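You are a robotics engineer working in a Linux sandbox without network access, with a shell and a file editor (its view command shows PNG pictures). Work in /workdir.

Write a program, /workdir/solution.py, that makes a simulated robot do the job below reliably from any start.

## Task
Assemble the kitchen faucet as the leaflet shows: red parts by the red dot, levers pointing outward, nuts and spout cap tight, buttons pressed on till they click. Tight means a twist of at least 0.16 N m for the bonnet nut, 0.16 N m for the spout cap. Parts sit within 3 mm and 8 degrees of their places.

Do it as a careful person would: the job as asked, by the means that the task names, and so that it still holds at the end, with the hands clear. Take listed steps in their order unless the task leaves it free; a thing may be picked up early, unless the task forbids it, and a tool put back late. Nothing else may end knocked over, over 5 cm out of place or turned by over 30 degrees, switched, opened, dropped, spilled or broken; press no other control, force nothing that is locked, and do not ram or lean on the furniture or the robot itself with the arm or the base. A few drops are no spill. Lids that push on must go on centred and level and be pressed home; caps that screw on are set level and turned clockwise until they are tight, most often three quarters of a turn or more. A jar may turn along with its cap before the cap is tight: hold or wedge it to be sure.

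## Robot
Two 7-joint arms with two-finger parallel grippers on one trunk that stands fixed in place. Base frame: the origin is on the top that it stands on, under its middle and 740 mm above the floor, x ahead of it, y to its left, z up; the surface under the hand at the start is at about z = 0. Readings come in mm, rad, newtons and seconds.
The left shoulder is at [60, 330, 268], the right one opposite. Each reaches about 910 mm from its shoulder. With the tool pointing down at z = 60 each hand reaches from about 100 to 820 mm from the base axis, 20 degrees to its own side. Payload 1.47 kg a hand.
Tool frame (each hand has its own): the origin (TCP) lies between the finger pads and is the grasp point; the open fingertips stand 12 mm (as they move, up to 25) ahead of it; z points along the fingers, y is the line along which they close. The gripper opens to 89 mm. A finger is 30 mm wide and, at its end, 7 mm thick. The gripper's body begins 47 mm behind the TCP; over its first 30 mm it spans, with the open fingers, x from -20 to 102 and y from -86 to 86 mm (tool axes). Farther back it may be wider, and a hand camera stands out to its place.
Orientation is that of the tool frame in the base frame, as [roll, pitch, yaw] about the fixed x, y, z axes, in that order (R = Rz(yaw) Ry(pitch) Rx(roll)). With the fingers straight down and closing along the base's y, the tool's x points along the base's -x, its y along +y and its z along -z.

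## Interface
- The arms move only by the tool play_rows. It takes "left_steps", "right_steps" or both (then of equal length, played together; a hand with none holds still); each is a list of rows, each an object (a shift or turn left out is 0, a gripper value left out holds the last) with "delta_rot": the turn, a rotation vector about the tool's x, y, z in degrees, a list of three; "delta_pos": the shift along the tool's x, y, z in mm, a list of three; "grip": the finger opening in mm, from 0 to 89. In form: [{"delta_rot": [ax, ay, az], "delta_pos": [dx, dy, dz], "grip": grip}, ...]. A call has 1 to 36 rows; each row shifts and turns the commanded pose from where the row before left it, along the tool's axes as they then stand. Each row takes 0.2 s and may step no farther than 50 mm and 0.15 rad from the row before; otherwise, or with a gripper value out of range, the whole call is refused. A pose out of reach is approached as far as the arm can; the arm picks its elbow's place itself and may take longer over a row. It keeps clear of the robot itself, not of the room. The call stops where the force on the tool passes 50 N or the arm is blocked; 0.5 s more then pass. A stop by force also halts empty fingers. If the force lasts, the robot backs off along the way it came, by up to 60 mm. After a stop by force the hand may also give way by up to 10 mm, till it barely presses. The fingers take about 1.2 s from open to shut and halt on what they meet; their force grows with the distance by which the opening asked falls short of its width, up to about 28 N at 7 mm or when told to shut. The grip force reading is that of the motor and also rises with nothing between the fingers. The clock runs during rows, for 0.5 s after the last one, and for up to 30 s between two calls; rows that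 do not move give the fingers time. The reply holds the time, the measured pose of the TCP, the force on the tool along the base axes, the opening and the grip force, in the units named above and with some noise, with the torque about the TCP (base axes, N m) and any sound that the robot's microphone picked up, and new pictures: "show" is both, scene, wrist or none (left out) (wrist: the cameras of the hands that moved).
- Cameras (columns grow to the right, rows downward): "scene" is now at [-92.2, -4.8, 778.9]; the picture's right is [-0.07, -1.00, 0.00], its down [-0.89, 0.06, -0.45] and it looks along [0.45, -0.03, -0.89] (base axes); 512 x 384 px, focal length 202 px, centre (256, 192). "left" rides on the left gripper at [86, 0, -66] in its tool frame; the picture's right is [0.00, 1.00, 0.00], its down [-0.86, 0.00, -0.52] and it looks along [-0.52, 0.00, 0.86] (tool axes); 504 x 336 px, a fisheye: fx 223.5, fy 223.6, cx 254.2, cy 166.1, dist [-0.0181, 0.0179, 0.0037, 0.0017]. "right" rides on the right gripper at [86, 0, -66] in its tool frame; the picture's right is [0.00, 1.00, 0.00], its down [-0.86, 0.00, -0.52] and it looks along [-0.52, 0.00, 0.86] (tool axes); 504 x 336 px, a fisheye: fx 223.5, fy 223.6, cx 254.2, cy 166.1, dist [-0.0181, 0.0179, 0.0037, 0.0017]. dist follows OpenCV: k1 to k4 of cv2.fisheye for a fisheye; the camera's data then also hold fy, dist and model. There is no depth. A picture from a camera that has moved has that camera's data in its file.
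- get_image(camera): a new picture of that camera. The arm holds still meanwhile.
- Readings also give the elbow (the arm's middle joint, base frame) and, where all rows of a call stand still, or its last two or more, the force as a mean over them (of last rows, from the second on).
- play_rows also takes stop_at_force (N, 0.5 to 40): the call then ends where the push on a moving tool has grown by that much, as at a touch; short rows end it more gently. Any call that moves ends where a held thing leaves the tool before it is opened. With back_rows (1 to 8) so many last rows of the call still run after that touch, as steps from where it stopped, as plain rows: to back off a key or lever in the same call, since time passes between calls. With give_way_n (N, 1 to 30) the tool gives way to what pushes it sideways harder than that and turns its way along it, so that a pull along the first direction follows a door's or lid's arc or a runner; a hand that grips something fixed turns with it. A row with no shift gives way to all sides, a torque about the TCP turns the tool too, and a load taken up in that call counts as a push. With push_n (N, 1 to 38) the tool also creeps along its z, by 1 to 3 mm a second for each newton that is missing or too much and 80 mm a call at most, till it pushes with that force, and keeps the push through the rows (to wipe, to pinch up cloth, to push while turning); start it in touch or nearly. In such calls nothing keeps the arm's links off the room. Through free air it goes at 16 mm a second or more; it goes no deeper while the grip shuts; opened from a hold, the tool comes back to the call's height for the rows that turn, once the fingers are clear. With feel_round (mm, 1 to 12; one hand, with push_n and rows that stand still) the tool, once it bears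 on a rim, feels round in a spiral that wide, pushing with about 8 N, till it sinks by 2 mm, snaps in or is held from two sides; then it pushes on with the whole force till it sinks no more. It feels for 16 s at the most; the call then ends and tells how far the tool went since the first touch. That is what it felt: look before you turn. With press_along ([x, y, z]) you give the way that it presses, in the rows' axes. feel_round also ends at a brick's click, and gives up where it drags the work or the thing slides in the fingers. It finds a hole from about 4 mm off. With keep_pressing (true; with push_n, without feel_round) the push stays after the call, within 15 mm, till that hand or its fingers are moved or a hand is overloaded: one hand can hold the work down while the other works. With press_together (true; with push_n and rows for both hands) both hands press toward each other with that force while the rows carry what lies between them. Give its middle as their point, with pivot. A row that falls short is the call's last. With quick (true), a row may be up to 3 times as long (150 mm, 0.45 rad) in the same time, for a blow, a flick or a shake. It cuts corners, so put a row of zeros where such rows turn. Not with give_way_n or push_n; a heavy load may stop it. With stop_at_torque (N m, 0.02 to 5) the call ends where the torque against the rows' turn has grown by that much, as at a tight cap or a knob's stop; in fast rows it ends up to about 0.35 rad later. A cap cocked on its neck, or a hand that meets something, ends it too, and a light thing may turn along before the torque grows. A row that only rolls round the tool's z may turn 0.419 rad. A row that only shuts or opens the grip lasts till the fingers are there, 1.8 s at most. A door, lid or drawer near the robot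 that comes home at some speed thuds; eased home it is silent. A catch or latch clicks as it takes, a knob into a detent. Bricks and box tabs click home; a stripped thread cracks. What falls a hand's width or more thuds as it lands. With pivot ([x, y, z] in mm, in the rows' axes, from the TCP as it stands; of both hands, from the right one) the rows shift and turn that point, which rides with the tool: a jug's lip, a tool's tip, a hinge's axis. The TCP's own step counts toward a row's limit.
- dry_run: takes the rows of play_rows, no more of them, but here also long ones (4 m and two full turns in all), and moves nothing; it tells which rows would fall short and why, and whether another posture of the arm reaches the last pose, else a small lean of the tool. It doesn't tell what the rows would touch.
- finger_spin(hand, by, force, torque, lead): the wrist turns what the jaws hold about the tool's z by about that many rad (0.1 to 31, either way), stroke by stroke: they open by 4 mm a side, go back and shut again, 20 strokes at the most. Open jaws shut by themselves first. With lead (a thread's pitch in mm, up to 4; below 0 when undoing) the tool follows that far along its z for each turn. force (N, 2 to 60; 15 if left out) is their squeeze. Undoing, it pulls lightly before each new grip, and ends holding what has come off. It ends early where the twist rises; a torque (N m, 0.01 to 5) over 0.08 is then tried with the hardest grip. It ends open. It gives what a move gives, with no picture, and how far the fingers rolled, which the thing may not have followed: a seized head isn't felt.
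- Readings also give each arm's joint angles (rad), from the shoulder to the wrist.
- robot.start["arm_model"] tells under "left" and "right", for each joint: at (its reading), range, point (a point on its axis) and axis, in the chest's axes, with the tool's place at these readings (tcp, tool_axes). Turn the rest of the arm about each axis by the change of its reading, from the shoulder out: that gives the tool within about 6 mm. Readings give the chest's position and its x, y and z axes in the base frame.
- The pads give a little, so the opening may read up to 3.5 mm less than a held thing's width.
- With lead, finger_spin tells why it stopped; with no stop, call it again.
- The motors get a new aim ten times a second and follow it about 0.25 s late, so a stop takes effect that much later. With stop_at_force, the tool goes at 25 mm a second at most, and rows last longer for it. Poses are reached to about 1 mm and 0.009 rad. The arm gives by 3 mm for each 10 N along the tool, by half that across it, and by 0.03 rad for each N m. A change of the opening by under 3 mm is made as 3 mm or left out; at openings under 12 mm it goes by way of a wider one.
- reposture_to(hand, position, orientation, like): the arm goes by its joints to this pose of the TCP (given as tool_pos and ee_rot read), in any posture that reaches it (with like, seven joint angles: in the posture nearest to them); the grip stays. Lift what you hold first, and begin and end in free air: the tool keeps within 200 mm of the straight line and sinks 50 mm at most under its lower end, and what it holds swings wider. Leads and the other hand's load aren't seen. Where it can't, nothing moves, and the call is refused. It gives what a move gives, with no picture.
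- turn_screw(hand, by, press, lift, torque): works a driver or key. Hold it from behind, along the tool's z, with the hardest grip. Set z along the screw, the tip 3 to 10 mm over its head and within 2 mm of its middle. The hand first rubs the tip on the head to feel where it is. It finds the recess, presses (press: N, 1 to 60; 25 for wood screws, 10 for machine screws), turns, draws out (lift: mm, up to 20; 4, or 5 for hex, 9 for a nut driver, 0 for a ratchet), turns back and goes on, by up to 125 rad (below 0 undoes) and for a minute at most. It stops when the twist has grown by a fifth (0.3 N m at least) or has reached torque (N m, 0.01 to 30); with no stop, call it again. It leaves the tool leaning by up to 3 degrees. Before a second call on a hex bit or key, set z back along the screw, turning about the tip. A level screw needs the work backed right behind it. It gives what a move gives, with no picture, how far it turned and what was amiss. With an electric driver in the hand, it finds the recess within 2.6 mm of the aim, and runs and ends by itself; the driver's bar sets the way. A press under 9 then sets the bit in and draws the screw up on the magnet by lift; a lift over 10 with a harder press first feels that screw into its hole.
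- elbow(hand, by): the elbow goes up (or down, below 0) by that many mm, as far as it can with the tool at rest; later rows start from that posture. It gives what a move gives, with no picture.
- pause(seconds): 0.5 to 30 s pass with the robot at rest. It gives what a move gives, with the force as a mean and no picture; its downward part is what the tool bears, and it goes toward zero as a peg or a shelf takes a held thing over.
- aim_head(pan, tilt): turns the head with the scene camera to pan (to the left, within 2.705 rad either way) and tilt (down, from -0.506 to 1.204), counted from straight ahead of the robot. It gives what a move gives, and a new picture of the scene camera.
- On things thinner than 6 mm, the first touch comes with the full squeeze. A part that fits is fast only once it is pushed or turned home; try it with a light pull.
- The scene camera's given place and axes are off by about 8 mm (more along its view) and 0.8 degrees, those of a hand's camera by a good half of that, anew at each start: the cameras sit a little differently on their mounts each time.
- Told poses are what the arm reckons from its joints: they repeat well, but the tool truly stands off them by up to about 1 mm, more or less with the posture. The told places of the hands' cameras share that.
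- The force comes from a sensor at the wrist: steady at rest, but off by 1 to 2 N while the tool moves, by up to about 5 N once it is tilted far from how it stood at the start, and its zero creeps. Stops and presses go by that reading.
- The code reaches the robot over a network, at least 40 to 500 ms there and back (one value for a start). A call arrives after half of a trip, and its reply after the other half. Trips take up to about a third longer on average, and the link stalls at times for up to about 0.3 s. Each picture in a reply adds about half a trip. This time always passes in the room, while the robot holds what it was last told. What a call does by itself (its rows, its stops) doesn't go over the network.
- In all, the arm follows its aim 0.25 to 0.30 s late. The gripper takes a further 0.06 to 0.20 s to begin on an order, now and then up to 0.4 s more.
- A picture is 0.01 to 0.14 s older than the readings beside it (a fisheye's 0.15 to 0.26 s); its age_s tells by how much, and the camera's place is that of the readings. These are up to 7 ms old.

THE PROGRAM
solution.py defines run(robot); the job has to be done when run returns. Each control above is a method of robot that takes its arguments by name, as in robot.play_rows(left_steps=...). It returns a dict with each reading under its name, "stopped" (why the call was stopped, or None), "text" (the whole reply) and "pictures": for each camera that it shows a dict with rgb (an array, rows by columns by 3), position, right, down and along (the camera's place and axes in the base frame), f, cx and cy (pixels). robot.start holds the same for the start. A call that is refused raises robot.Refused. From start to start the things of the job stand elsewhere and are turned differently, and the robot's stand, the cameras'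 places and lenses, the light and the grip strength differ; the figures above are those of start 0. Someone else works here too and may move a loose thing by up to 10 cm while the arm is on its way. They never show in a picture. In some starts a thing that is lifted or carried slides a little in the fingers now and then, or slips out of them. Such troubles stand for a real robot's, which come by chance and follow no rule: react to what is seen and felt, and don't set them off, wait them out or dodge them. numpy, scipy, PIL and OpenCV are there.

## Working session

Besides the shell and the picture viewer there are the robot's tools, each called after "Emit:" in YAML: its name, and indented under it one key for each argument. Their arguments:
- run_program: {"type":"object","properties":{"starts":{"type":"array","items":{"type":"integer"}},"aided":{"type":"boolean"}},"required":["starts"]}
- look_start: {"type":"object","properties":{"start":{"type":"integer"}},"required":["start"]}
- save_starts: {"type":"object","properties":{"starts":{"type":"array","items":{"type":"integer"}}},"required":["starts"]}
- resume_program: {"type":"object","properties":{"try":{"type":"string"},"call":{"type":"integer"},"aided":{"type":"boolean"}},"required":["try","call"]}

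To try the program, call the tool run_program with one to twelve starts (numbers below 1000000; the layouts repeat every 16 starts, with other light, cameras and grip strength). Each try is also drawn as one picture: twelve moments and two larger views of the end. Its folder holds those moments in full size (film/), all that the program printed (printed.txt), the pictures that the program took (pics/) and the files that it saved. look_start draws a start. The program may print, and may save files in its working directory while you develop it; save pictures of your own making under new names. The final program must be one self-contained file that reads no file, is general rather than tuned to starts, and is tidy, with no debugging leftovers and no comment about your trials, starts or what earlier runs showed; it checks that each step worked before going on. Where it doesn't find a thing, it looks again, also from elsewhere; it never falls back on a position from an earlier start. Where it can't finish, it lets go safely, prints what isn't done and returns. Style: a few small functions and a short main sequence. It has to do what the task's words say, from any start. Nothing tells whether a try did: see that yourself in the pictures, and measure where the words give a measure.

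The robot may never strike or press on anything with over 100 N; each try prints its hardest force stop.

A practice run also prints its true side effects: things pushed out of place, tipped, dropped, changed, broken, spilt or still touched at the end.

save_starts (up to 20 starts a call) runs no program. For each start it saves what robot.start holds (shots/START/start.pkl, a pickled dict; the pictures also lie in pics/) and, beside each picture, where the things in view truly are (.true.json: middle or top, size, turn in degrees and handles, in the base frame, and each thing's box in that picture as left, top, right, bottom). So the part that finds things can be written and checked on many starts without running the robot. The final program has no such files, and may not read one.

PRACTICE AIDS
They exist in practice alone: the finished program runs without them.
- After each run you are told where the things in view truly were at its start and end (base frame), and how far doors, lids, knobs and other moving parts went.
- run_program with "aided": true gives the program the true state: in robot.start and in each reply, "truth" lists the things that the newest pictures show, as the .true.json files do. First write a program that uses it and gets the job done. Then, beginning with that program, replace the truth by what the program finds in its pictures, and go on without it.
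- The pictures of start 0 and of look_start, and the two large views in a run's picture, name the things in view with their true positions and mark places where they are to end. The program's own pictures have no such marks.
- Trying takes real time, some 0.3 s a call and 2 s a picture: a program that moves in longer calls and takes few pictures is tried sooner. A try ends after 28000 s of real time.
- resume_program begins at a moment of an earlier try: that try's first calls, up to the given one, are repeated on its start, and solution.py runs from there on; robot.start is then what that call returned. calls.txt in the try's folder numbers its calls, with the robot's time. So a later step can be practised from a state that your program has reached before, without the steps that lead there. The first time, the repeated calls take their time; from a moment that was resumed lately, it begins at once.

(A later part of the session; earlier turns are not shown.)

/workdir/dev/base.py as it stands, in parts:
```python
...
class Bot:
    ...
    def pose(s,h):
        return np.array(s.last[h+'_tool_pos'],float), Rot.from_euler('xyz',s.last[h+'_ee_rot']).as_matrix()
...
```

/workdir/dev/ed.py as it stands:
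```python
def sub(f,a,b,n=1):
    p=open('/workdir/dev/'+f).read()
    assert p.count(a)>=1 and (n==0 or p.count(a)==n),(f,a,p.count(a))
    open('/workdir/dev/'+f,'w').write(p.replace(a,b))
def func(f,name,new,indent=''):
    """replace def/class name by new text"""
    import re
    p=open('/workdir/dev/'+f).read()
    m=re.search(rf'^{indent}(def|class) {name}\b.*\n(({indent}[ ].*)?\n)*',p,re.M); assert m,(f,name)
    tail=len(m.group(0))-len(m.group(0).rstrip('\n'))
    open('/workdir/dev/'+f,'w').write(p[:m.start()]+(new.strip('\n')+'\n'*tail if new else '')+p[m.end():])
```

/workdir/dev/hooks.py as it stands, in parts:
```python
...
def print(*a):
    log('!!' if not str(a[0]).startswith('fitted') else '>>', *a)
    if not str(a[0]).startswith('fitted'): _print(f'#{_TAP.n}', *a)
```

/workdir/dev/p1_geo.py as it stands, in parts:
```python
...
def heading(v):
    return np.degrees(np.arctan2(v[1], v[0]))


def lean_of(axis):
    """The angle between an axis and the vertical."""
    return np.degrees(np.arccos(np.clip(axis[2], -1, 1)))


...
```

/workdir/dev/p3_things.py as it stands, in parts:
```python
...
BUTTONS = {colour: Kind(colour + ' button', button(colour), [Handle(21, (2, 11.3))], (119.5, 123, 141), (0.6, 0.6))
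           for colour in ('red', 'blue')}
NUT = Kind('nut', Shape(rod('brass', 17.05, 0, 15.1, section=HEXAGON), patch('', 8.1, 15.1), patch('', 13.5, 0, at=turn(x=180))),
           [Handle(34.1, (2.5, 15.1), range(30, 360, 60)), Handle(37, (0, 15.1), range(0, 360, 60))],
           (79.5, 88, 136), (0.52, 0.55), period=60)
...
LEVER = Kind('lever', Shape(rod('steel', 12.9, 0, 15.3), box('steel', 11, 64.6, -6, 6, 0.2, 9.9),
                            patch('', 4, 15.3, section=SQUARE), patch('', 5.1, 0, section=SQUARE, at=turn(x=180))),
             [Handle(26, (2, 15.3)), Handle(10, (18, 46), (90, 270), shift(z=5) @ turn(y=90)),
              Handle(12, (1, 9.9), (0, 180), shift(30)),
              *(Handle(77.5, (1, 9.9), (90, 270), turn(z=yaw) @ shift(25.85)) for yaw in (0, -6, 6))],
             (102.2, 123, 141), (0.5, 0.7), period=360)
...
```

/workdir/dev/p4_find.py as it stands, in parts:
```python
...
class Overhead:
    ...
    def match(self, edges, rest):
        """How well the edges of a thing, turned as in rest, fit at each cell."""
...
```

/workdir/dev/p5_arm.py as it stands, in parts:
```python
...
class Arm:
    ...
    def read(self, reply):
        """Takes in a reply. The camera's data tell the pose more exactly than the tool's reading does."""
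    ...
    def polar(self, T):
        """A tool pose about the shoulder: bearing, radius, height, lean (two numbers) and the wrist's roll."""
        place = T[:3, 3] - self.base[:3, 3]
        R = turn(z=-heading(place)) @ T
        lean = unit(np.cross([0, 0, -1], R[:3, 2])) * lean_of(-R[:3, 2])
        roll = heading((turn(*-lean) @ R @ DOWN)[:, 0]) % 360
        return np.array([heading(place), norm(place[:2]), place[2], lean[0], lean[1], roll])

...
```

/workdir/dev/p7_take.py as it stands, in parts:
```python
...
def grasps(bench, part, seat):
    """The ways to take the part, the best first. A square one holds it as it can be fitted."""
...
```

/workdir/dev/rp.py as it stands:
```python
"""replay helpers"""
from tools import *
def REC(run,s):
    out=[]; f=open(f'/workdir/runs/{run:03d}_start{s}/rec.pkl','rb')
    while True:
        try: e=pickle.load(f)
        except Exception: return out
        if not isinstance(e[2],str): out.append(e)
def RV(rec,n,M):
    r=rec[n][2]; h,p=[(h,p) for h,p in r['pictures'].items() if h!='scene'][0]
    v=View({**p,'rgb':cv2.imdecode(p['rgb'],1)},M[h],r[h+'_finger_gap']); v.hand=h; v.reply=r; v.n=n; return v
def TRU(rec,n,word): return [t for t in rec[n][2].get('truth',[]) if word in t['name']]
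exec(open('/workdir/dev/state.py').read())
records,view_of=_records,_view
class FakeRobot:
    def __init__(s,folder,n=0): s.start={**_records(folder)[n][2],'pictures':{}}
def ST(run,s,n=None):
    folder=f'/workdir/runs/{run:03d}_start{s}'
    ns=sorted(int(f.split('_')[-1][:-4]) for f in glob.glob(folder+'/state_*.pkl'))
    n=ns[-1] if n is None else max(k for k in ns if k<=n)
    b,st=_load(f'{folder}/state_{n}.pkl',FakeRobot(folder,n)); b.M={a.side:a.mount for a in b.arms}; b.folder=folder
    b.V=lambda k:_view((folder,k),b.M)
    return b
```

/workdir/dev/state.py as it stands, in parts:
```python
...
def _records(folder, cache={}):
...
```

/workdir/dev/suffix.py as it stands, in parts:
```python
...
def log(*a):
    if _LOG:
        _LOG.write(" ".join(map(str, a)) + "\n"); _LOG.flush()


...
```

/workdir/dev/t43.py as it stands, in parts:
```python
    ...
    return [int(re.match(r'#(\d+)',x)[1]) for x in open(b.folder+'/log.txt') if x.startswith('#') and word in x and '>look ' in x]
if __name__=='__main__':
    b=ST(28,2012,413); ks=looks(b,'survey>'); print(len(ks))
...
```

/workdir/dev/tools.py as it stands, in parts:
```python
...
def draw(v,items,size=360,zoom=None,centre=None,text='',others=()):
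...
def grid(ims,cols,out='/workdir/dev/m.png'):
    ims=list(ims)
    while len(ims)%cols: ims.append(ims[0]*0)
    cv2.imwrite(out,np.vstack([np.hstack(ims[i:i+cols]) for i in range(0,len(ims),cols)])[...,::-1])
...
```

```bash
cd /workdir; dev/sm 030 3008 "#23[0-9] " "#66[0-9] " 200 | cut -c1-200 | grep -v squeeze | head -70; grep -A14 "^#626 " runs/030_start3008/log.txt | cut -c1-260
```

```text
 = approach left square True handle 0 open 67.4 polar [ -9.7 453. 38. -0. 0. 189.9] part in tool [ 0. -0. 38.] lean 0
 = sight bell at [506. 253.1 20. ] yaw 0 lean 0 truth [506.0, 253.0, 20.0] yaw 169.0 tilt 0 err [ 0. 0.1 -0. ] merit 0.50
 = check_hold held [ 0.4 0.1 37.3] lean 0.1 moved [ 0.2 -0.1 0. 0. 0.1 -0. ] merit 0.63 bell at [506.6 253.2 65.2] yaw -0 lean 0 truth [506.0, 253.0, 65.0] yaw 168.0 tilt 0 err [0.6 0.2 0.2]
!! FAKE drop of the bell
======== FIT bell after call 244
 = search bell [264.3 -78.9] [584.3 241.1] views 4
 5 [0.3, 1.0] bell at [434.8 -65.8 74.1] yaw -87 lean 105 truth [268.0, 302.0, 20.0] yaw 67.0 tilt 0 err [ 166.8 -367.8 54.1]
 = search bell (-20, -720) (720, 720) views 14
 = find_parts missing ['bell']
 ring at [342.6 344. 4.6] yaw -0 lean 0 truth [342.0, 343.0, 5.0] yaw 91.0 tilt 0 err [ 0.6 1. -0.4]
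 = approach left square False handle 0 open 67.4 polar [ -7.1 214.3 43.8 -1.2 9.9 187.1] part in tool [ 4.2 -0. 43.8] lean 10
 = sight bell at [268.5 302.9 20. ] yaw -0 lean 0 truth [268.0, 302.0, 20.0] yaw 67.0 tilt 0 err [ 0.5 0.9 -0. ] merit 0.62
!! the bell has slipped out
======== FIT bell after call 313
 = search bell [113.3 143.2] [433.3 463.2] views 4
 53 [0.6, 0.97] bell at [265.8 307.8 20. ] yaw -0 lean 0 truth [265.0, 307.0, 20.0] yaw 72.0 tilt 0 err [ 0.8 0.8 -0. ]
 = approach left square False handle 0 open 67.4 polar [ -6.5 210.2 43.8 4. 9.2 156.3] part in tool [ 4.2 -0. 43.8] lean 10
 = sight bell at [265.3 307.9 20. ] yaw -0 lean 0 truth [265.0, 307.0, 20.0] yaw 72.0 tilt 0 err [ 0.3 0.9 -0. ] merit 0.56
 = check_hold held [ 3.9 0. 43.4] lean 9.9 moved [ 0. -0. -0. 0. 0.1 0. ] merit 0.50 bell at [268.7 306.1 65.5] yaw -0 lean 0 truth [268.0, 305.0, 65.0] yaw 72.0 tilt 0 err [0.7 1.1 0.5]
 = put_down bell at [200.1 87. 20.2] yaw -30 lean 0 truth [200.0, 87.0, 20.0] yaw 42.0 tilt 0 err [0.1 0. 0.2] foot 0.2 polar [-60. 284.2 43.7 -0.1 10.1 180. ]
======== FIT bell after call 340
 = search bell [ 40.1 -73. ] [360.1 247. ] views 4
 64 [0.68, 0.99] bell at [200. 87.5 20. ] yaw 0 lean 0 truth [200.0, 87.0, 20.0] yaw 43.0 tilt 0 err [ 0. 0.5 -0. ]
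 = approach right square True handle 0 open 67.4 polar [ 71.5 440.4 38. 0. 0. 168.7] part in tool [ 0. -0. 38.] lean 0
 = sight bell at [200. 87.4 20. ] yaw 0 lean 0 truth [200.0, 87.0, 20.0] yaw 43.0 tilt 0 err [ 0. 0.4 -0. ] merit 0.59
 = check_hold held [ 0.2 -0. 37. ] lean 0.1 moved [ 0.1 0.2 -0. -0.1 0.1 -0. ] merit 0.60 bell at [200.1 86.5 65.7] yaw 0 lean 1 truth [200.0, 86.0, 65.0] yaw 43.0 tilt 0 err [0.1 0.5 0.7]
 = check_hold held [ 0.1 -0. 37. ] lean 0.3 moved [-0.1 -0.1 -0. -0.1 0.1 -0. ] merit 0.57 bell at [401.6 52. 154.6] yaw -15 lean 1 truth [401.0, 51.0, 155.0] yaw 27.0 tilt 0 err [ 0.6 1. -0.4]
 = check_hold held [ 0. -0. 37.] lean 0.4 moved [-0. -0.1 -0. -0.1 0.1 0. ] merit 0.58 bell at [400.7 53. 156.4] yaw -15 lean 0 truth [401.0, 52.0, 156.0] yaw 27.0 tilt 0 err [-0.3 1. 0.4]
 = lower True above goal [ 0. 0.6 -0.2]
 = inspect off seat [-0.1 -0.2 -0.9 0. 0. 0. ] merit 0.82 bell at [400.6 52.4 81.3] yaw -0 lean 0 truth [401.0, 52.0, 82.0] yaw 28.0 tilt 0 err [-0.4 0.4 -0.7]
>> fitted: bell
======== FIT bell after call 375
 = search bell (-20, -720) (720, 720) views 14
 3 [0.27, 1.0] bell at [349.1 344.5 33.3] yaw -1 lean 6 truth [401.0, 52.0, 82.0] yaw 28.0 tilt 0 err [-51.9 292.5 -48.7]
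 = search bell [189.1 184.5] [509.1 504.5] views 4
 1 [0.25, 1.0] bell at [346.3 341.7 16.8] yaw -3 lean 175 truth [401.0, 52.0, 82.0] yaw 28.0 tilt 0 err [-54.7 289.7 -65.2]
 = search bell [ 247.2 -307.8] [567.2 12.2] views 4
 7 [0.61, 1.0] bell at [360.7 -20. 25.9] yaw 88 lean 105 truth [401.0, 52.0, 82.0] yaw 28.0 tilt 0 err [-40.3 -72. -56.1]
 = find_parts missing []
 = approach left square False handle 1 open 68.5 polar [-51.4 434.1 47.4 -16.4 -34. 63.4] part in tool [-8. -0. 20.7] lean 110
 = sight bell at [362.3 -21.6 23.3] yaw -94 lean 111 truth [401.0, 52.0, 82.0] yaw 28.0 tilt 0 err [-38.7 -73.6 -58.7] merit 0.29
!! no way to take the bell
======== FIT bell after call 455
 = search bell [ 202.3 -181.6] [522.3 138.4] views 4
 7 [0.32, 0.73] bell at [ 396. -122.3 88.5] yaw 89 lean 100 truth [401.0, 52.0, 82.0] yaw 28.0 tilt 0 err [ -5. -174.3 6.5]
 = search bell (-20, -720) (720, 720) views 14
 4 [0.29, 1.0] bell at [ 665.4 -274.9 24.7] yaw 9 lean 109 truth [401.0, 52.0, 82.0] yaw 28.0 tilt 0 err [ 264.4 -326.9 -57.3]
 = search bell [ 505.4 -434.9] [ 825.4 -114.9] views 4
 13 [0.43, 1.0] bell at [ 734. -219.1 25.2] yaw -174 lean 84 truth [401.0, 52.0, 82.0] yaw 28.0 tilt 0 err [ 333. -271.1 -56.8]
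 = find_parts missing []
 = approach right square False handle 1 open 68.5 polar [ 7. 677.4 39.3 25.8 -13.6 91.1] part in tool [-0.5 -0. 18.7] lean 110
!! the bell is not where it was
======== FIT bell after call 540
 = search bell [ 573.3 -379. ] [893.3 -59. ] views 4
 1 [0.27, 1.0] bell at [ 754.1 -324.3 25.5] yaw -93 lean 112 truth [401.0, 52.0, 82.0] yaw 28.0 tilt 0 err [ 353.1 -376.3 -56.5]
 = search bell (-20, -720) (720, 720) views 14
 1 [0.25, 0.68] bell at [ 455. -451.7 75.7] yaw 85 lean 68 truth [401.0, 52.0, 82.0] yaw 28.0 tilt 0 err [ 54. -503.7 -6.3]
 = search bell [ 295. -611.7] [ 615. -291.7] views 4
 1 [0.25, 0.97] bell at [ 395.9 -423.7 29.3] yaw -96 lean 75 truth [401.0, 52.0, 82.0] yaw 28.0 tilt 0 err [ -5.1 -475.7 -52.7]
 = find_parts missing ['bell']
 = approach right square False handle 0 open 67.4 polar [ 0.1 672.6 37. 14.2 -52.9 173.6] part in tool [20.8 0. 34.5] lean 60
 = sight bell at [ 757.9 -324.2 27.6] yaw -89 lean 120 truth [401.0, 52.0, 82.0] yaw 28.0 tilt 0 err [ 356.9 -376.2 -54.4] merit 0.27
 = approach right square False handle 0 open 67.4 polar [ 0. 675.3 36.3 16.2 -59.3 181.3] part in tool [20.8 0. 34.5] lean 60
!! the bell is not where it was
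======== FIT bell after call 626
!! the left arm did not get there: None
======== FIT bell after call 637
!! the left arm did not get there: None
======== FIT bell after call 651
#626 t=1527 R let_go>move>dropping 4  p=[ 659.  -352.2   79.2] yaw=-12 F=[0.1 0.3 0.1] Tz=-0.02 g=67.7 
======== FIT bell after call 626
#628 t=1529 R overlook>travel>dropping 10  p=[ 561.3 -326.7  198.9] yaw=1 F=[-0.3  0.2 -0.1] Tz=0.01 g=88.8 
#629 t=1530 R overlook>look>dropping 1 {'show': 'wrist'} p=[ 561.4 -326.6  198.6] yaw=1 F=[-0.3  0.  -0.1] Tz=0.02 g=88.8 
#631 t=1535 R peek>travel>dropping 21  p=[ 709.8 -325.4  129.8] yaw=-110 F=[-0.1  0.1 -0.5] Tz=0.02 g=88.8 
#632 t=1536 R peek>look>dropping 1 {'show': 'wrist'} p=[ 709.8 -325.3  129.6] yaw=-110 F=[-0.1  0.1 -0.5] Tz=0.02 g=88.8 
#634 t=1543 R park>retreat>dropping 30  p=[  93.  -700.5  340.1] yaw=-85 F=[ 0.1  0.2 -0.6] Tz=0.01 g=88.8 
#636 t=1551 L peek>travel>dropping 36  p=[600.8  24.4 268.1] yaw=-30 F=[ 0.6 -0.2  1. ] Tz=0.02 g=88.8 
#637 t=1553 L peek>travel>dropping 9  p=[585.5 -16.9 265. ] yaw=-33 F=[1.1 0.2 1.1] Tz=0.02 g=88.8 left hand out of reach, approached as far as the arm can: row 2 (row 2: joint 1 at its end (1 is at the shoulder); short by 32.0 mm and 0.052 rad)
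!! the left arm did not get there: None
======== FIT bell after call 637
#639 t=1561 L park>retreat>dropping 36  p=[ 93.4 699.  336.6] yaw=85 F=[1.2 0.6 1. ] Tz=0.01 g=88.8 
#640 t=1562 L park>retreat>dropping 2  p=[ 93.5 699.1 336.7] yaw=85 F=[1.1 0.4 0.7] Tz=0.01 g=88.8 
#642 t=1568 R overlook>travel>dropping 24  p=[ 560.7 -325.3  198.3] yaw=0 F=[-0.2  0.1  0. ] Tz=0.02 g=88.8 
#643 t=1569 R overlook>look>dropping 1 {'show': 'wrist'} p=[ 560.7 -325.   198.2] yaw=0 F=[-0.3  0.1  0. ] Tz=0.02 g=88.8 
```

```bash
cd /workdir; dev/sm 030 3012 "#90[0-9] " "#1090 " 200 | cut -c1-200 | grep -v squeeze | head -40; echo; dev/sm 030 3022 "#67[0-9] " "#1200 " 190 | cut -c1-190 | grep -v -E "squeeze|FIT" | head -70
```

```text
 = check_hold held [-0.1 0. 27.7] lean 0.0 moved [-0. -0.2 0. 0. -0. 0. ] merit 0.49 blue button at [182.1 -37.5 51.2] yaw 0 lean 1 truth [183.0, -37.0, 52.0] yaw -102.0 tilt 0 err [-0.9 -0.5 -0.8]
!! FAKE drop of the blue button
======== FIT blue button after call 906
 = search blue button [ 141. -188.1] [461. 131.9] views 4
 10 [0.55, 0.98] blue button at [349.8 -46.7 11.8] yaw 87 lean 97 truth [348.0, -46.0, 10.0] yaw -94.0 tilt 90 err [ 1.8 -0.7 1.8]
!! no way to take the blue button
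======== FIT blue button after call 919
 = search blue button [ 190.7 -206.2] [510.7 113.8] views 4
 = search blue button (-20, -720) (720, 720) views 14
 7 [0.51, 0.98] blue button at [350.7 -46. 13.4] yaw 89 lean 103 truth [348.0, -46.0, 10.0] yaw -94.0 tilt 90 err [2.7 0. 3.4]
 = search blue button [ 190.7 -206. ] [510.7 114. ] views 4
 = find_parts missing ['blue button']
 = search blue button (-20, -720) (720, 720) views 14
 = find_parts missing ['blue button']
 = search blue button (-20, -720) (720, 720) views 14
 = find_parts missing ['blue button']
!! no blue button is to be seen
!! not done: blue button
!! cpu 788 mem 407 calls 1084

 = check_hold held [-0.9 0. 27.7] lean 0.0 moved [ 0.4 0.1 0. 0. -0. -0.6] merit 0.53 lever at [199.1 90.2 52.5] yaw 30 lean 0 truth [200.0, 89.0, 53.0] yaw 29.0 tilt 0 err [-0.9 1.2 -0.5]
!! FAKE drop of the lever
 = search lever [239.6 -31.2] [559.6 288.8] views 4
 69 [0.68, 1.0] lever at [285.6 22.8 7.7] yaw 162 lean 0 truth [285.0, 22.0, 8.0] yaw 162.0 tilt 0 err [ 0.6 0.8 -0.3]
!! no way to take the lever
 = search lever [ 125.6 -137.2] [445.6 182.8] views 4
 71 [0.77, 1.0] lever at [284.9 21.4 7.7] yaw 162 lean 0 truth [285.0, 22.0, 8.0] yaw 162.0 tilt 0 err [-0.1 -0.6 -0.3]
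!! no way to take the lever
 = search lever [ 124.9 -138.6] [444.9 181.4] views 4
 72 [0.77, 1.0] lever at [284.8 21.4 7.7] yaw 162 lean 0 truth [285.0, 22.0, 8.0] yaw 162.0 tilt 0 err [-0.2 -0.6 -0.3]
!! no way to take the lever
 = search lever [ 124.8 -138.6] [444.8 181.4] views 4
 70 [0.75, 1.0] lever at [285. 21.4 7.7] yaw 162 lean 0 truth [285.0, 22.0, 8.0] yaw 162.0 tilt 0 err [ 0. -0.6 -0.3]
 = approach right square False handle 0 open 44 polar [ 65.3 293. 34.6 42.9 -2.6 94.7] part in tool [-1.1 0. 17.4] lean 140
 = sight lever at [148.3 -43. 13.5] yaw 140 lean 171 truth [145.0, -45.0, 8.0] yaw 147.0 tilt 0 err [3.3 2. 5.5] merit 0.30
 = approach right square False handle 0 open 44 polar [ 65.1 285.9 28.8 56.9 -16.7 255.3] part in tool [-2.4 0. 19.3] lean 130
 = sight lever at [145.2 -46.6 11.4] yaw 147 lean 170 truth [145.0, -45.0, 8.0] yaw 147.0 tilt 0 err [ 0.2 -1.6 3.4] merit 0.65
 = approach right square False handle 0 open 44 polar [ 65.5 290.1 30.9 56.9 -3.5 258.5] part in tool [-5.4 0. 19.3] lean 130
 = sight lever at [145.3 -45.8 7.3] yaw 146 lean 174 truth [145.0, -45.0, 8.0] yaw 147.0 tilt 0 err [ 0.3 -0.8 -0.7] merit 0.74
 = check_hold held [-9.3 0. 23.4] lean 130.4 moved [0.9 0. 6.4 0.2 0.4 0.2] merit 0.72 lever at [161.3 -55.6 37.7] yaw 146 lean 173 truth [162.0, -54.0, 43.0] yaw 147.0 tilt 1 err [-0.7 -1.6
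 = put_down lever at [ 300.6 -469. 40.8] yaw 150 lean 72 truth [306.0, -471.0, 38.0] yaw 149.0 tilt 110 err [-5.4 2. 2.8] foot 1.6 polar [-30. 317.8 67.7 -0.1 58. 180.4]
 = search lever [ 140.6 -629. ] [ 460.6 -309. ] views 4
 80 [0.75, 1.0] lever at [ 336.1 -485. 6.7] yaw 141 lean 174 truth [336.0, -484.0, 7.0] yaw 141.0 tilt 175 err [ 0.1 -1. -0.3]
 = approach right square True handle 0 open 44 polar [ 68.3 291.5 27.2 -0. 0. 243.9] part in tool [ 0. -0. 27.2] lean 0
!! the lever is not where it was
 = search lever [ -14.2 -205. ] [305.8 115. ] views 4
 76 [0.69, 1.0] lever at [284.7 21.7 7.7] yaw 161 lean 0 truth [285.0, 22.0, 8.0] yaw 162.0 tilt 0 err [-0.3 -0.3 -0.3]
!! no way to take the lever
 = search lever [ 122.2 -143.4] [442.2 176.6] views 4
 74 [0.76, 1.0] lever at [285. 21.5 7.7] yaw 162 lean 0 truth [285.0, 22.0, 8.0] yaw 162.0 tilt 0 err [-0. -0.5 -0.3]
 = approach left square False handle 0 open 44 polar [-59.3 332. 37.5 6.6 -23.3 133.4] part in tool [-5.7 -0. 25.2] lean 90
 = sight lever at [256.5 28.4 9.6] yaw -18 lean 84 truth [285.0, 22.0, 8.0] yaw 162.0 tilt 0 err [-28.5 6.4 1.6] merit 0.29
!! the fingers have no proper hold on the lever
 = search lever [ 96.5 -131.6] [416.5 188.4] views 4
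 69 [0.78, 1.0] lever at [284.9 21.5 7.7] yaw 162 lean 0 truth [285.0, 22.0, 8.0] yaw 162.0 tilt 0 err [-0.1 -0.5 -0.3]
!! no way to take the lever
 = search lever [ 171.2 -162.6] [491.2 157.4] views 4
 77 [0.78, 1.0] lever at [285.1 21.5 7.7] yaw 162 lean 0 truth [285.0, 22.0, 8.0] yaw 162.0 tilt 0 err [ 0.1 -0.5 -0.3]
 = find_parts missing []
!! no way to take the lever
 = search lever [ 125.3 -138.2] [445.3 181.8] views 4
 70 [0.75, 1.0] lever at [285. 21.4 7.7] yaw 162 lean 0 truth [285.0, 22.0, 8.0] yaw 162.0 tilt 0 err [ 0. -0.6 -0.3]
!! no way to take the lever
 = search lever [ 172. -160.7] [492. 159.3] views 4
 79 [0.78, 1.0] lever at [285. 21.5 7.7] yaw 162 lean 0 truth [285.0, 22.0, 8.0] yaw 162.0 tilt 0 err [ 0. -0.5 -0.3]
 = approach right square False handle 5 open 86.5 polar [ 61.2 424.1 25.7 -4.8 19. 188.1] part in tool [ -4.3 -25.9 11.6] lean 120
!! the lever is not where it was
 = search lever [ 99.8 -132.6] [419.8 187.4] views 4
 70 [0.77, 1.0] lever at [284.9 21.5 7.7] yaw 162 lean 0 truth [285.0, 22.0, 8.0] yaw 162.0 tilt 0 err [-0.1 -0.5 -0.3]
!! no way to take the lever
 = search lever [ 174.2 -155.3] [494.2 164.7] views 4
 74 [0.75, 1.0] lever at [285.2 22.2 7.7] yaw 162 lean 0 truth [285.0, 22.0, 8.0] yaw 162.0 tilt 0 err [ 0.2 0.2 -0.3]
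 = approach right square False handle 1 open 19 polar [ 58.8 436.4 32.5 -7.2 43. 277.7] part in tool [-31.5 5. 21.2] lean 90
 = sight lever at [283.7 23.4 15. ] yaw 166 lean 47 truth [285.0, 22.0, 8.0] yaw 162.0 tilt 0 err [-1.3 1.4 7. ] merit 0.58
!! the fingers have no proper hold on the lever
 = search lever [ 123.7 -136.6] [443.7 183.4] views 4
 70 [0.76, 1.0] lever at [284.9 21.3 7.7] yaw 162 lean 0 truth [285.0, 22.0, 8.0] yaw 162.0 tilt 0 err [-0.1 -0.7 -0.3]
 = approach right square False handle 0 open 35 polar [ 65.9 411.4 34.8 -23.8 -1.7 189.8] part in tool [ 1. -0. 25.5] lean 80
 = sight lever at [257.3 27.6 9.9] yaw -21 lean 74 truth [285.0, 22.0, 8.0] yaw 162.0 tilt 0 err [-27.7 5.6 1.9] merit 0.29
!! the fingers have no proper hold on the lever
 = search lever [ 97.3 -132.4] [417.3 187.6] views 4
 70 [0.78, 1.0] lever at [284.8 21.1 7.7] yaw 162 lean 0 truth [285.0, 22.0, 8.0] yaw 162.0 tilt 0 err [-0.2 -0.9 -0.3]
 = find_parts missing []
!! no way to take the lever
!! not done: lever, lever, red button, blue button
!! cpu 1548 mem 390 calls 1125
```

```bash
cd /workdir/dev; sed -n '/^#69[0-9] /,/^#711 /p' ../runs/030_start3022/log.txt | cut -c1-250 | grep -v -E "^      " | head -30; sed -n '/FIT nut after call 325/,/^#346 /p' ../runs/030_start3011/log.txt | cut -c1-230 | head -12
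cat > t51.py <<'E'
from rp import *
import re
def lastlooks(run,s,upto,n=4):
    L=open(f'/workdir/runs/{run:03d}_start{s}/log.txt').read().split('\n')
    ks=[int(re.match(r'#(\d+)',x)[1]) for x in L if x.startswith('#') and "'show'" in x]
    return [k for k in ks if k<=upto][-n:]
if __name__=='__main__':
  ims=[]
  for run,s,n,kind in (30,3022,711,LEVER),(30,3012,919,BUTTONS['blue']),(30,3011,389,NUT):
    b=ST(run,s,n); p=b.unsure[-1]; print(s,p.middle,lean_of(p.pose[:3,2]),heading(p.pose[:3,2]))
    for k in lastlooks(run,s,n): ims.append(draw(b.V(k),[(p.shape,p.pose)],300,zoom=2.2,text=f'{s} {k}'))
    seat=b.faucet.pose@b.seat(*b.todo[0]); t0=time.time()
    G=list(islice(grasps(b,p,seat),400)); print(len(G),time.time()-t0,[(g.arm.side,kind.handles.index(g.handle),np.round(g.arm.polar(p.pose@g.grip)).tolist()) for g in G[:4]])
  grid(ims,4)
E
python3 t51.py
```

```text
#693 t=1590 L park>retreat>dropping 25  p=[ 90.3 698.1 339.1] yaw=85 F=[-0.3  0.3  0. ] Tz=0.05 g=88.9 
#695 t=1595 R unwind>retreat>dropping 18  p=[ 430.9 -330.7  380.2] yaw=-0 F=[-0.4  0.2 -0.3] Tz=0.02 g=69.7 
#696 t=1596 R approach>unwind>reposture reposture_to {'position': [430.0, -330.0, 380.0], 'orientation': [3.141592653589793, 2.220446049250313e-16, -2.220446049250313e-16], 'like': [0, -0.4, 0, 2, 0, 1.5, 0]} p=[ 430.  -329.8  380. ] yaw=-0 F=[-0.6  
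  = unwind [0.0s] True right
   #697 dry r take>approach>reaches: 'right hand would fall short: row 19, 20, 21 (row 19: the arm would meet the other arm; short by 11.0 mm and 0.035 rad; another posture of the arm reaches the last pose)'
#699 t=1600 R park>retreat>dropping 18  p=[  93.9 -699.4  338.7] yaw=-85 F=[-0.7  0.  -0.1] Tz=0.02 g=69.7 
#701 t=1605 L unwind>retreat>dropping 18  p=[431.  330.5 379.2] yaw=0 F=[-0.6  0.6  0. ] Tz=0.05 g=88.9 
#702 t=1606 L approach>unwind>reposture reposture_to {'position': [430.0, 330.0, 380.0], 'orientation': [3.141592653589793, 2.220446049250313e-16, -2.220446049250313e-16], 'like': [0, -0.4, 0, 2, 0, 1.5, 0]} p=[430.4 330.6 380.2] yaw=0 F=[-0.5  0.4 -
  = unwind [0.0s] True left
  = unwind [0.0s] False left
#705 t=1611 L park>retreat>dropping 18  p=[ 92.  698.6 339.5] yaw=85 F=[-0.4  0.5  0. ] Tz=0.05 g=88.9 
#707 t=1616 R unwind>retreat>dropping 18  p=[ 429.3 -328.3  379. ] yaw=0 F=[-0.5  0.1 -0.1] Tz=0.02 g=69.7 
#708 t=1616 R approach>unwind>reposture reposture_to {'position': [430.0, -330.0, 380.0], 'orientation': [3.141592653589793, 2.220446049250313e-16, -2.220446049250313e-16], 'like': [0, -0.4, 0, 2, 0, 1.5, 0]} p=[ 430.1 -329.8  379.9] yaw=0 F=[-0.8  0
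  = unwind [0.0s] True right
   #709 dry r take>approach>reaches: 'right hand would fall short: row 19, 20, 21 (row 19: the arm would meet the other arm; short by 21.0 mm and 0.07 rad; another posture of the arm reaches the last pose)'
  = unwind [0.0s] False right
  = unwind [0.0s] False right
!! no way to take the lever
======== FIT lever after call 710
#712 t=1622 R overlook>travel>dropping 17  p=[255.6 -25.2 198.6] yaw=57 F=[-0.4  0.3 -1. ] Tz=0.0 g=88.4 
#713 t=1623 R overlook>look>dropping 1 {'show': 'wrist'} p=[255.7 -25.2 198.8] yaw=57 F=[-0.3  0.3 -1. ] Tz=0.0 g=88.4 
#715 t=1628 R peek>travel>dropping 21  p=[285.6  23.3 219.6] yaw=-52 F=[-0.6  0.1 -0.1] Tz=0.02 g=88.4 
#716 t=1629 R peek>look>dropping 1 {'show': 'wrist'} p=[285.6  23.3 219.6] yaw=-52 F=[-0.7  0.1 -0.1] Tz=0.02 g=88.4 
#718 t=1633 R peek>travel>dropping 18  p=[285.8  23.3 175.1] yaw=58 F=[-1.   0.3  0.1] Tz=0.03 g=88.4 
#719 t=1634 R peek>look>dropping 1 {'show': 'wrist'} p=[285.8  23.3 175.1] yaw=58 F=[-0.9  0.2  0.2] Tz=0.03 g=88.4 
#721 t=1639 R peek>travel>dropping 18  p=[285.4  23.5 219.8] yaw=167 F=[-0.6  0.1 -0.1] Tz=0.02 g=88.4 
#722 t=1640 R peek>look>dropping 1 {'show': 'wrist'} p=[285.4  23.5 219.8] yaw=167 F=[-0.6  0.2 -0.1] Tz=0.02 g=88.4 
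  = search [56.9s] lever [ 125.6 -137.2] [445.6 182.8] views 4
  = obstacle [11.0s] None
#724 t=1678 R park>retreat>dropping 36  p=[  92.1 -698.6  341.2] yaw=-85 F=[-0.6  0.2  0. ] Tz=0.02 g=88.4 
======== FIT nut after call 325
  = obstacle [0.4s] None
#327 t=728 R park>retreat>dropping 35  p=[  95.1 -698.2  343.1] yaw=-85 F=[ 0.1  0.2 -0.3] Tz=0.01 g=70.5 
#329 t=733 L unwind>retreat>dropping 18  p=[431.  329.6 379.7] yaw=-0 F=[-0.5 -0.2  0.2] Tz=0.02 g=88.7 
#330 t=734 L approach>unwind>reposture reposture_to {'position': [430.0, 330.0, 380.0], 'orientation': [3.141592653589793, 2.220446049250313e-16, -2.220446049250313e-16], 'like': [0, -0.4, 0, 2, 0, 1.5, 0]} p=[429.9 329.8 379.7] y
  = unwind [0.0s] True left
   #331 dry l take>approach>reaches: "left hand would fall short: row 13 (row 13: the arm would meet the robot's body; short by 22.0 mm and 0.0 rad; no clear posture reaches the last pose from here; it does with the tool turned by
  = unwind [0.0s] False left
   #332 dry l take>approach>reaches: "left hand would fall short: row 24 (row 24: the arm would meet the robot's body; short by 22.0 mm and 0.0 rad; no clear posture reaches the last pose from here; it does with the tool turned by
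  = unwind [0.0s] False left
   #333 dry l take>approach>reaches: "left hand would fall short: row 13 (row 13: the arm would meet the robot's body; short by 32.0 mm and 0.0 rad; no clear posture reaches the last pose from here)"
  = unwind [0.0s] False leftTraceback (most recent call last):
  File "/workdir/dev/t51.py", line 10, in <module>
    b=ST(run,s,n); p=b.unsure[-1]; print(s,p.middle,lean_of(p.pose[:3,2]),heading(p.pose[:3,2]))
  File "/workdir/dev/rp.py", line 21, in ST
    b,st=_load(f'{folder}/state_{n}.pkl',FakeRobot(folder,n)); b.M={a.side:a.mount for a in b.arms}; b.folder=folder
         ~~~~~^^^^^^^^^^^^^^^^^^^^^^^^^^^^^^^^^^^^^^^^^^^^^^^
  File "<string>", line 38, in _load
  File "<string>", line 52, in __init__
  File "<string>", line 29, in __init__
  File "<string>", line 33, in read
KeyError: 'right_finger_gap'
```

View /workdir/dev/m.png

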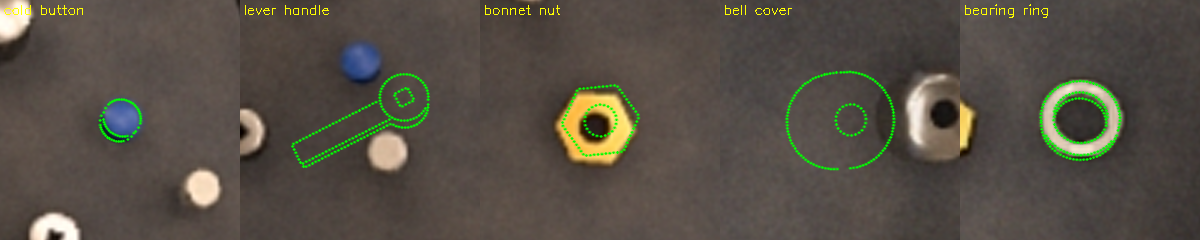

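```bash
cd /workdir/dev; python3 - <<'E'
from ed import *
sub('rp.py',"s.start={**_records(folder)[n][2],'pictures':{}}","s.start={**[r[2] for r in _records(folder)[:n+1] if 'right_finger_gap' in r[2]][-1],'pictures':{}}")
E
python3 t51.py
```

```text
3022 [285.58  22.83   7.67] 0.0 0.0
8 13.852761268615723 [('left', 0, [-52.0, 387.0, 28.0, 20.0, -57.0, 199.0]), ('left', 0, [-52.0, 389.0, 32.0, 3.0, -50.0, 183.0]), ('left', 2, [-56.0, 365.0, 27.0, 36.0, -48.0, 217.0]), ('left', 2, [-55.0, 368.0, 29.0, 30.0, -40.0, 217.0])]
3012 [350.65 -46.19  11.47] 100.84313652533615 0.25478868151041
0 5.403151512145996 []
3011 [161.65 351.48  18.28] 90.19292499521052 -38.50276613867741
16 0.592193603515625 [('left', 0, [3.0, 118.0, 32.0, 44.0, 42.0, 324.0]), ('left', 0, [3.0, 118.0, 33.0, 38.0, 33.0, 323.0]), ('left', 0, [3.0, 116.0, 34.0, 33.0, 25.0, 142.0]), ('right', 0, [80.0, 676.0, 32.0, 50.0, -34.0, 247.0])]
```

View /workdir/dev/m.png

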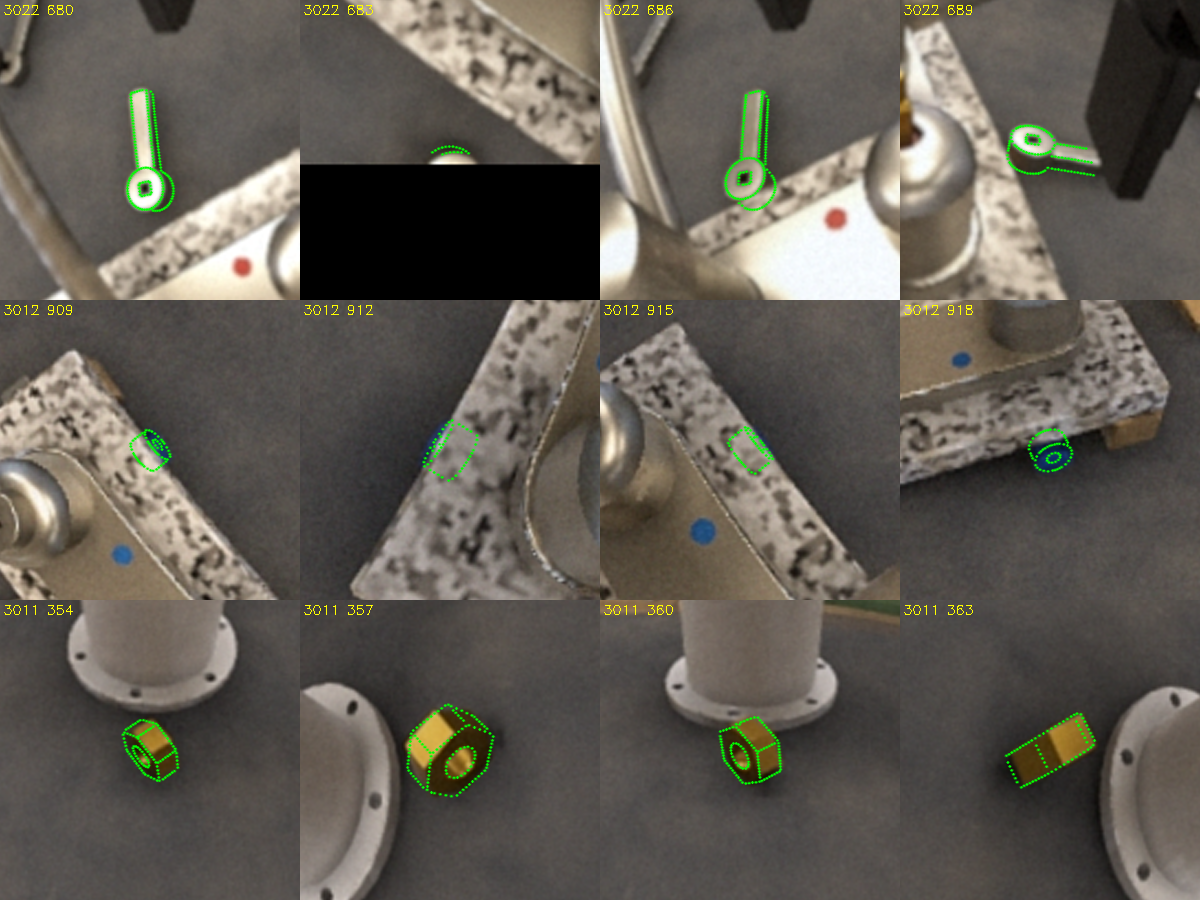

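```bash
cd /workdir/dev; sed -n '/FIT nut after call 325/,/^#346 /p' ../runs/030_start3011/log.txt | grep -E "dry|unwind.*right" | cut -c1-420 | tail -12; cat ../runs/030_start3011/log.txt | grep -c "dry"
```

```text
   #1966 dry l take>approach>reaches: "left hand would fall short: row 14 (row 14: the arm would meet the robot's body; short by 20.0 mm and 0.0 rad; no clear posture reaches the last pose from here; it does with the tool turned by [-0.227, 0.349, 0.314] rad about the base axes)"
   #1967 dry l take>approach>reaches: "left hand would fall short: row 26 (row 26: the arm would meet the robot's body; short by 18.0 mm and 0.0 rad; no clear posture reaches the last pose from here; it does with the tool turned by [-0.175, 0.314, 0.384] rad about the base axes)"
   #1968 dry l take>approach>reaches: "left hand would fall short: row 26 (row 26: the arm would meet the robot's body; short by 29.0 mm and 0.0 rad; no clear posture reaches the last pose from here)"
   #1969 dry l take>approach>reaches: "left hand would fall short: row 24 (row 24: the arm would meet the robot's body; short by 29.0 mm and 0.0 rad; no clear posture reaches the last pose from here)"
  = unwind [0.0s] True right
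   #1975 dry r take>approach>reaches: "right hand would fall short: row 26 (row 26: the arm would meet the robot's body; short by 21.0 mm and 0.0 rad; no clear posture reaches the last pose from here; it does with the tool turned by [-0.017, 0.419, 0.314] rad about the base axes)"
  = unwind [0.0s] False right
   #1976 dry r take>approach>reaches: "right hand would fall short: row 34 (row 34: the arm would meet the robot's body; short by 15.0 mm and 0.0 rad; no clear posture reaches the last pose from here)"
  = unwind [0.0s] False right
   #1977 dry r take>approach>reaches: 'right hand would fall short: row 31, 32, 33 (row 31: the arm would meet the other arm; short by 4.0 mm and 0.017 rad; no clear posture reaches the last pose from here)'
  = unwind [0.0s] False right
   #1978 dry r take>approach>reaches: "right hand would fall short: row 27 (row 27: the arm would meet the robot's body; short by 17.0 mm and 0.0 rad; no clear posture reaches the last pose from here)"
271
```

```bash
cd /workdir/dev; grep -m1 -A15 "= find_parts" ../runs/030_start3022/log.txt | grep -E "lever|missing" | cut -c1-150; sed -n '/FIT lever after call 756/,/= approach/p' ../runs/030_start3022/log.txt | grep -E "^  =|^     " | cut -c1-170; cat t29.py
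```

```text
  = find_parts [41.5s] missing []
      lever at [145.8 -45.    7.7] yaw 147 lean 0 truth [145.0, -45.0, 8.0] yaw 147.0 tilt 0 err [ 0.8  0.  -0.3]
      lever at [333.4  -7.4   7.7] yaw -82 lean 0 truth [334.0, -8.0, 8.0] yaw -82.0 tilt 0 err [-0.6  0.6 -0.3]
  = search [56.3s] lever [ 124.8 -138.6] [444.8 181.4] views 4
      70 [0.75, 1.0] lever at [285.   21.4   7.7] yaw 162 lean 0 truth [285.0, 22.0, 8.0] yaw 162.0 tilt 0 err [ 0.  -0.6 -0.3]
      70 [0.75, 1.0] lever at [285.   21.4   7.7] yaw 162 lean 0 truth [285.0, 22.0, 8.0] yaw 162.0 tilt 0 err [ 0.  -0.6 -0.3]
      67 [0.74, 1.0] lever at [285.3  21.    5. ] yaw 162 lean 178 truth [285.0, 22.0, 8.0] yaw 162.0 tilt 0 err [ 0.3 -1.  -3. ]
      66 [0.74, 1.0] lever at [285.5  21.6   5.4] yaw 162 lean 176 truth [285.0, 22.0, 8.0] yaw 162.0 tilt 0 err [ 0.5 -0.4 -2.6]
  = obstacle [10.6s] None
  = unwind [0.0s] True right
  = unwind [0.0s] False right
  = unwind [0.0s] False right
  = approach [11.4s] right square False handle 0 open 44 polar [ 65.3 293.   34.6  42.9  -2.6  94.7] part in tool [-1.1  0.  17.4] lean 140
from tools import *
ALLK=[*CARTRIDGES.values(),NUT,NUT,BELL,BELL,DIVERTER,RING,SPOUT,CAP,LEVER,LEVER,*BUTTONS.values()]
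class FR:
    start={'pictures':{},'left_joint angles':[0]*7,'right_joint angles':[0]*7,**{f'{s}_tool_pos':[300,0,300] for s in('left','right')},**{f'{s}_finger_gap':89 for s in('left','right')},**{f'{s}_ee_rot':[3.14,0,3.14] for s in('left','right')}}
def world(s):
    b=Bench(FR()); F=pickle.load(open(f'cal{s}.pkl','rb'))[0]
    if F[0,0]<0: F=F@turn(z=180)
    b.faucet=Thing(FAUCET,F); b.red_side=1
    fx,ps=pickle.load(open(f'world{s}.pkl','rb'))
    b.fixtures=[Thing([LEAFLET,RACK,STAND][i],T) for T,i in fx]; b.parts=[Thing(ALLK[i].shape,T,ALLK[i]) for T,i in ps]
    return b
def desc(b,p,g):
    tool=p.pose@g.grip; q=g.arm.polar(tool); room=room_for(p,g.grip,g.handle.width,b.points(p))[0]; off=inv(g.grip)[:3,3]
    return f'{p.kind.name} {p.middle[:2].round()} sq={g.square} h={p.kind.handles.index(g.handle)} {g.arm.side} r={q[1]:.0f} lean={norm(q[3:5]):.0f} roll={q[5]:.0f} strain={g.arm.strain(tool):.1f} room={room:.1f} open={g.opening-g.handle.width:.0f} off={off.round(1)} low={lowest(tool,hand_boxes(g.handle.width)):.1f}',g.arm.strain(tool),room,off
if __name__=='__main__':
  for s in map(int,sys.argv[2:]):
    b=world(s); out=f'{s}:'; t=time.time()
    for kind,side in STEPS:
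        P=[p for p in b.parts if p.kind is kind]
        if not P: out+=f' NO {kind.name}'; continue
        seat=b.faucet.pose@b.seat(kind,side); p=min(P,key=lambda p:norm(p.middle-seat[:3,3])); t1=time.time()
        o=obstacle(b,p,seat)
        if o: out+=f'\n   OBSTACLE for {kind.name}: {o.kind.name} {o.middle.round()}'
        g=next(grasps(b,p,seat),None)
        if g:
            d,st,room,off=desc(b,p,g)
            if sys.argv[1]=='v' or not g.square or st>3 or room<4.4 or abs(off[0])>1 or time.time()-t1>3: out+=f'\n   {d} [{time.time()-t1:.1f}s]'
        else: out+=f'\n   {kind.name} {p.middle.round()} NONE [{time.time()-t1:.1f}s]'
        b.parts.remove(p); b.faucet.shape=b.faucet.shape.joined(kind.shape,b.seat(kind,side))
    print(out,f' [{time.time()-t:.0f}s]',flush=True)
```

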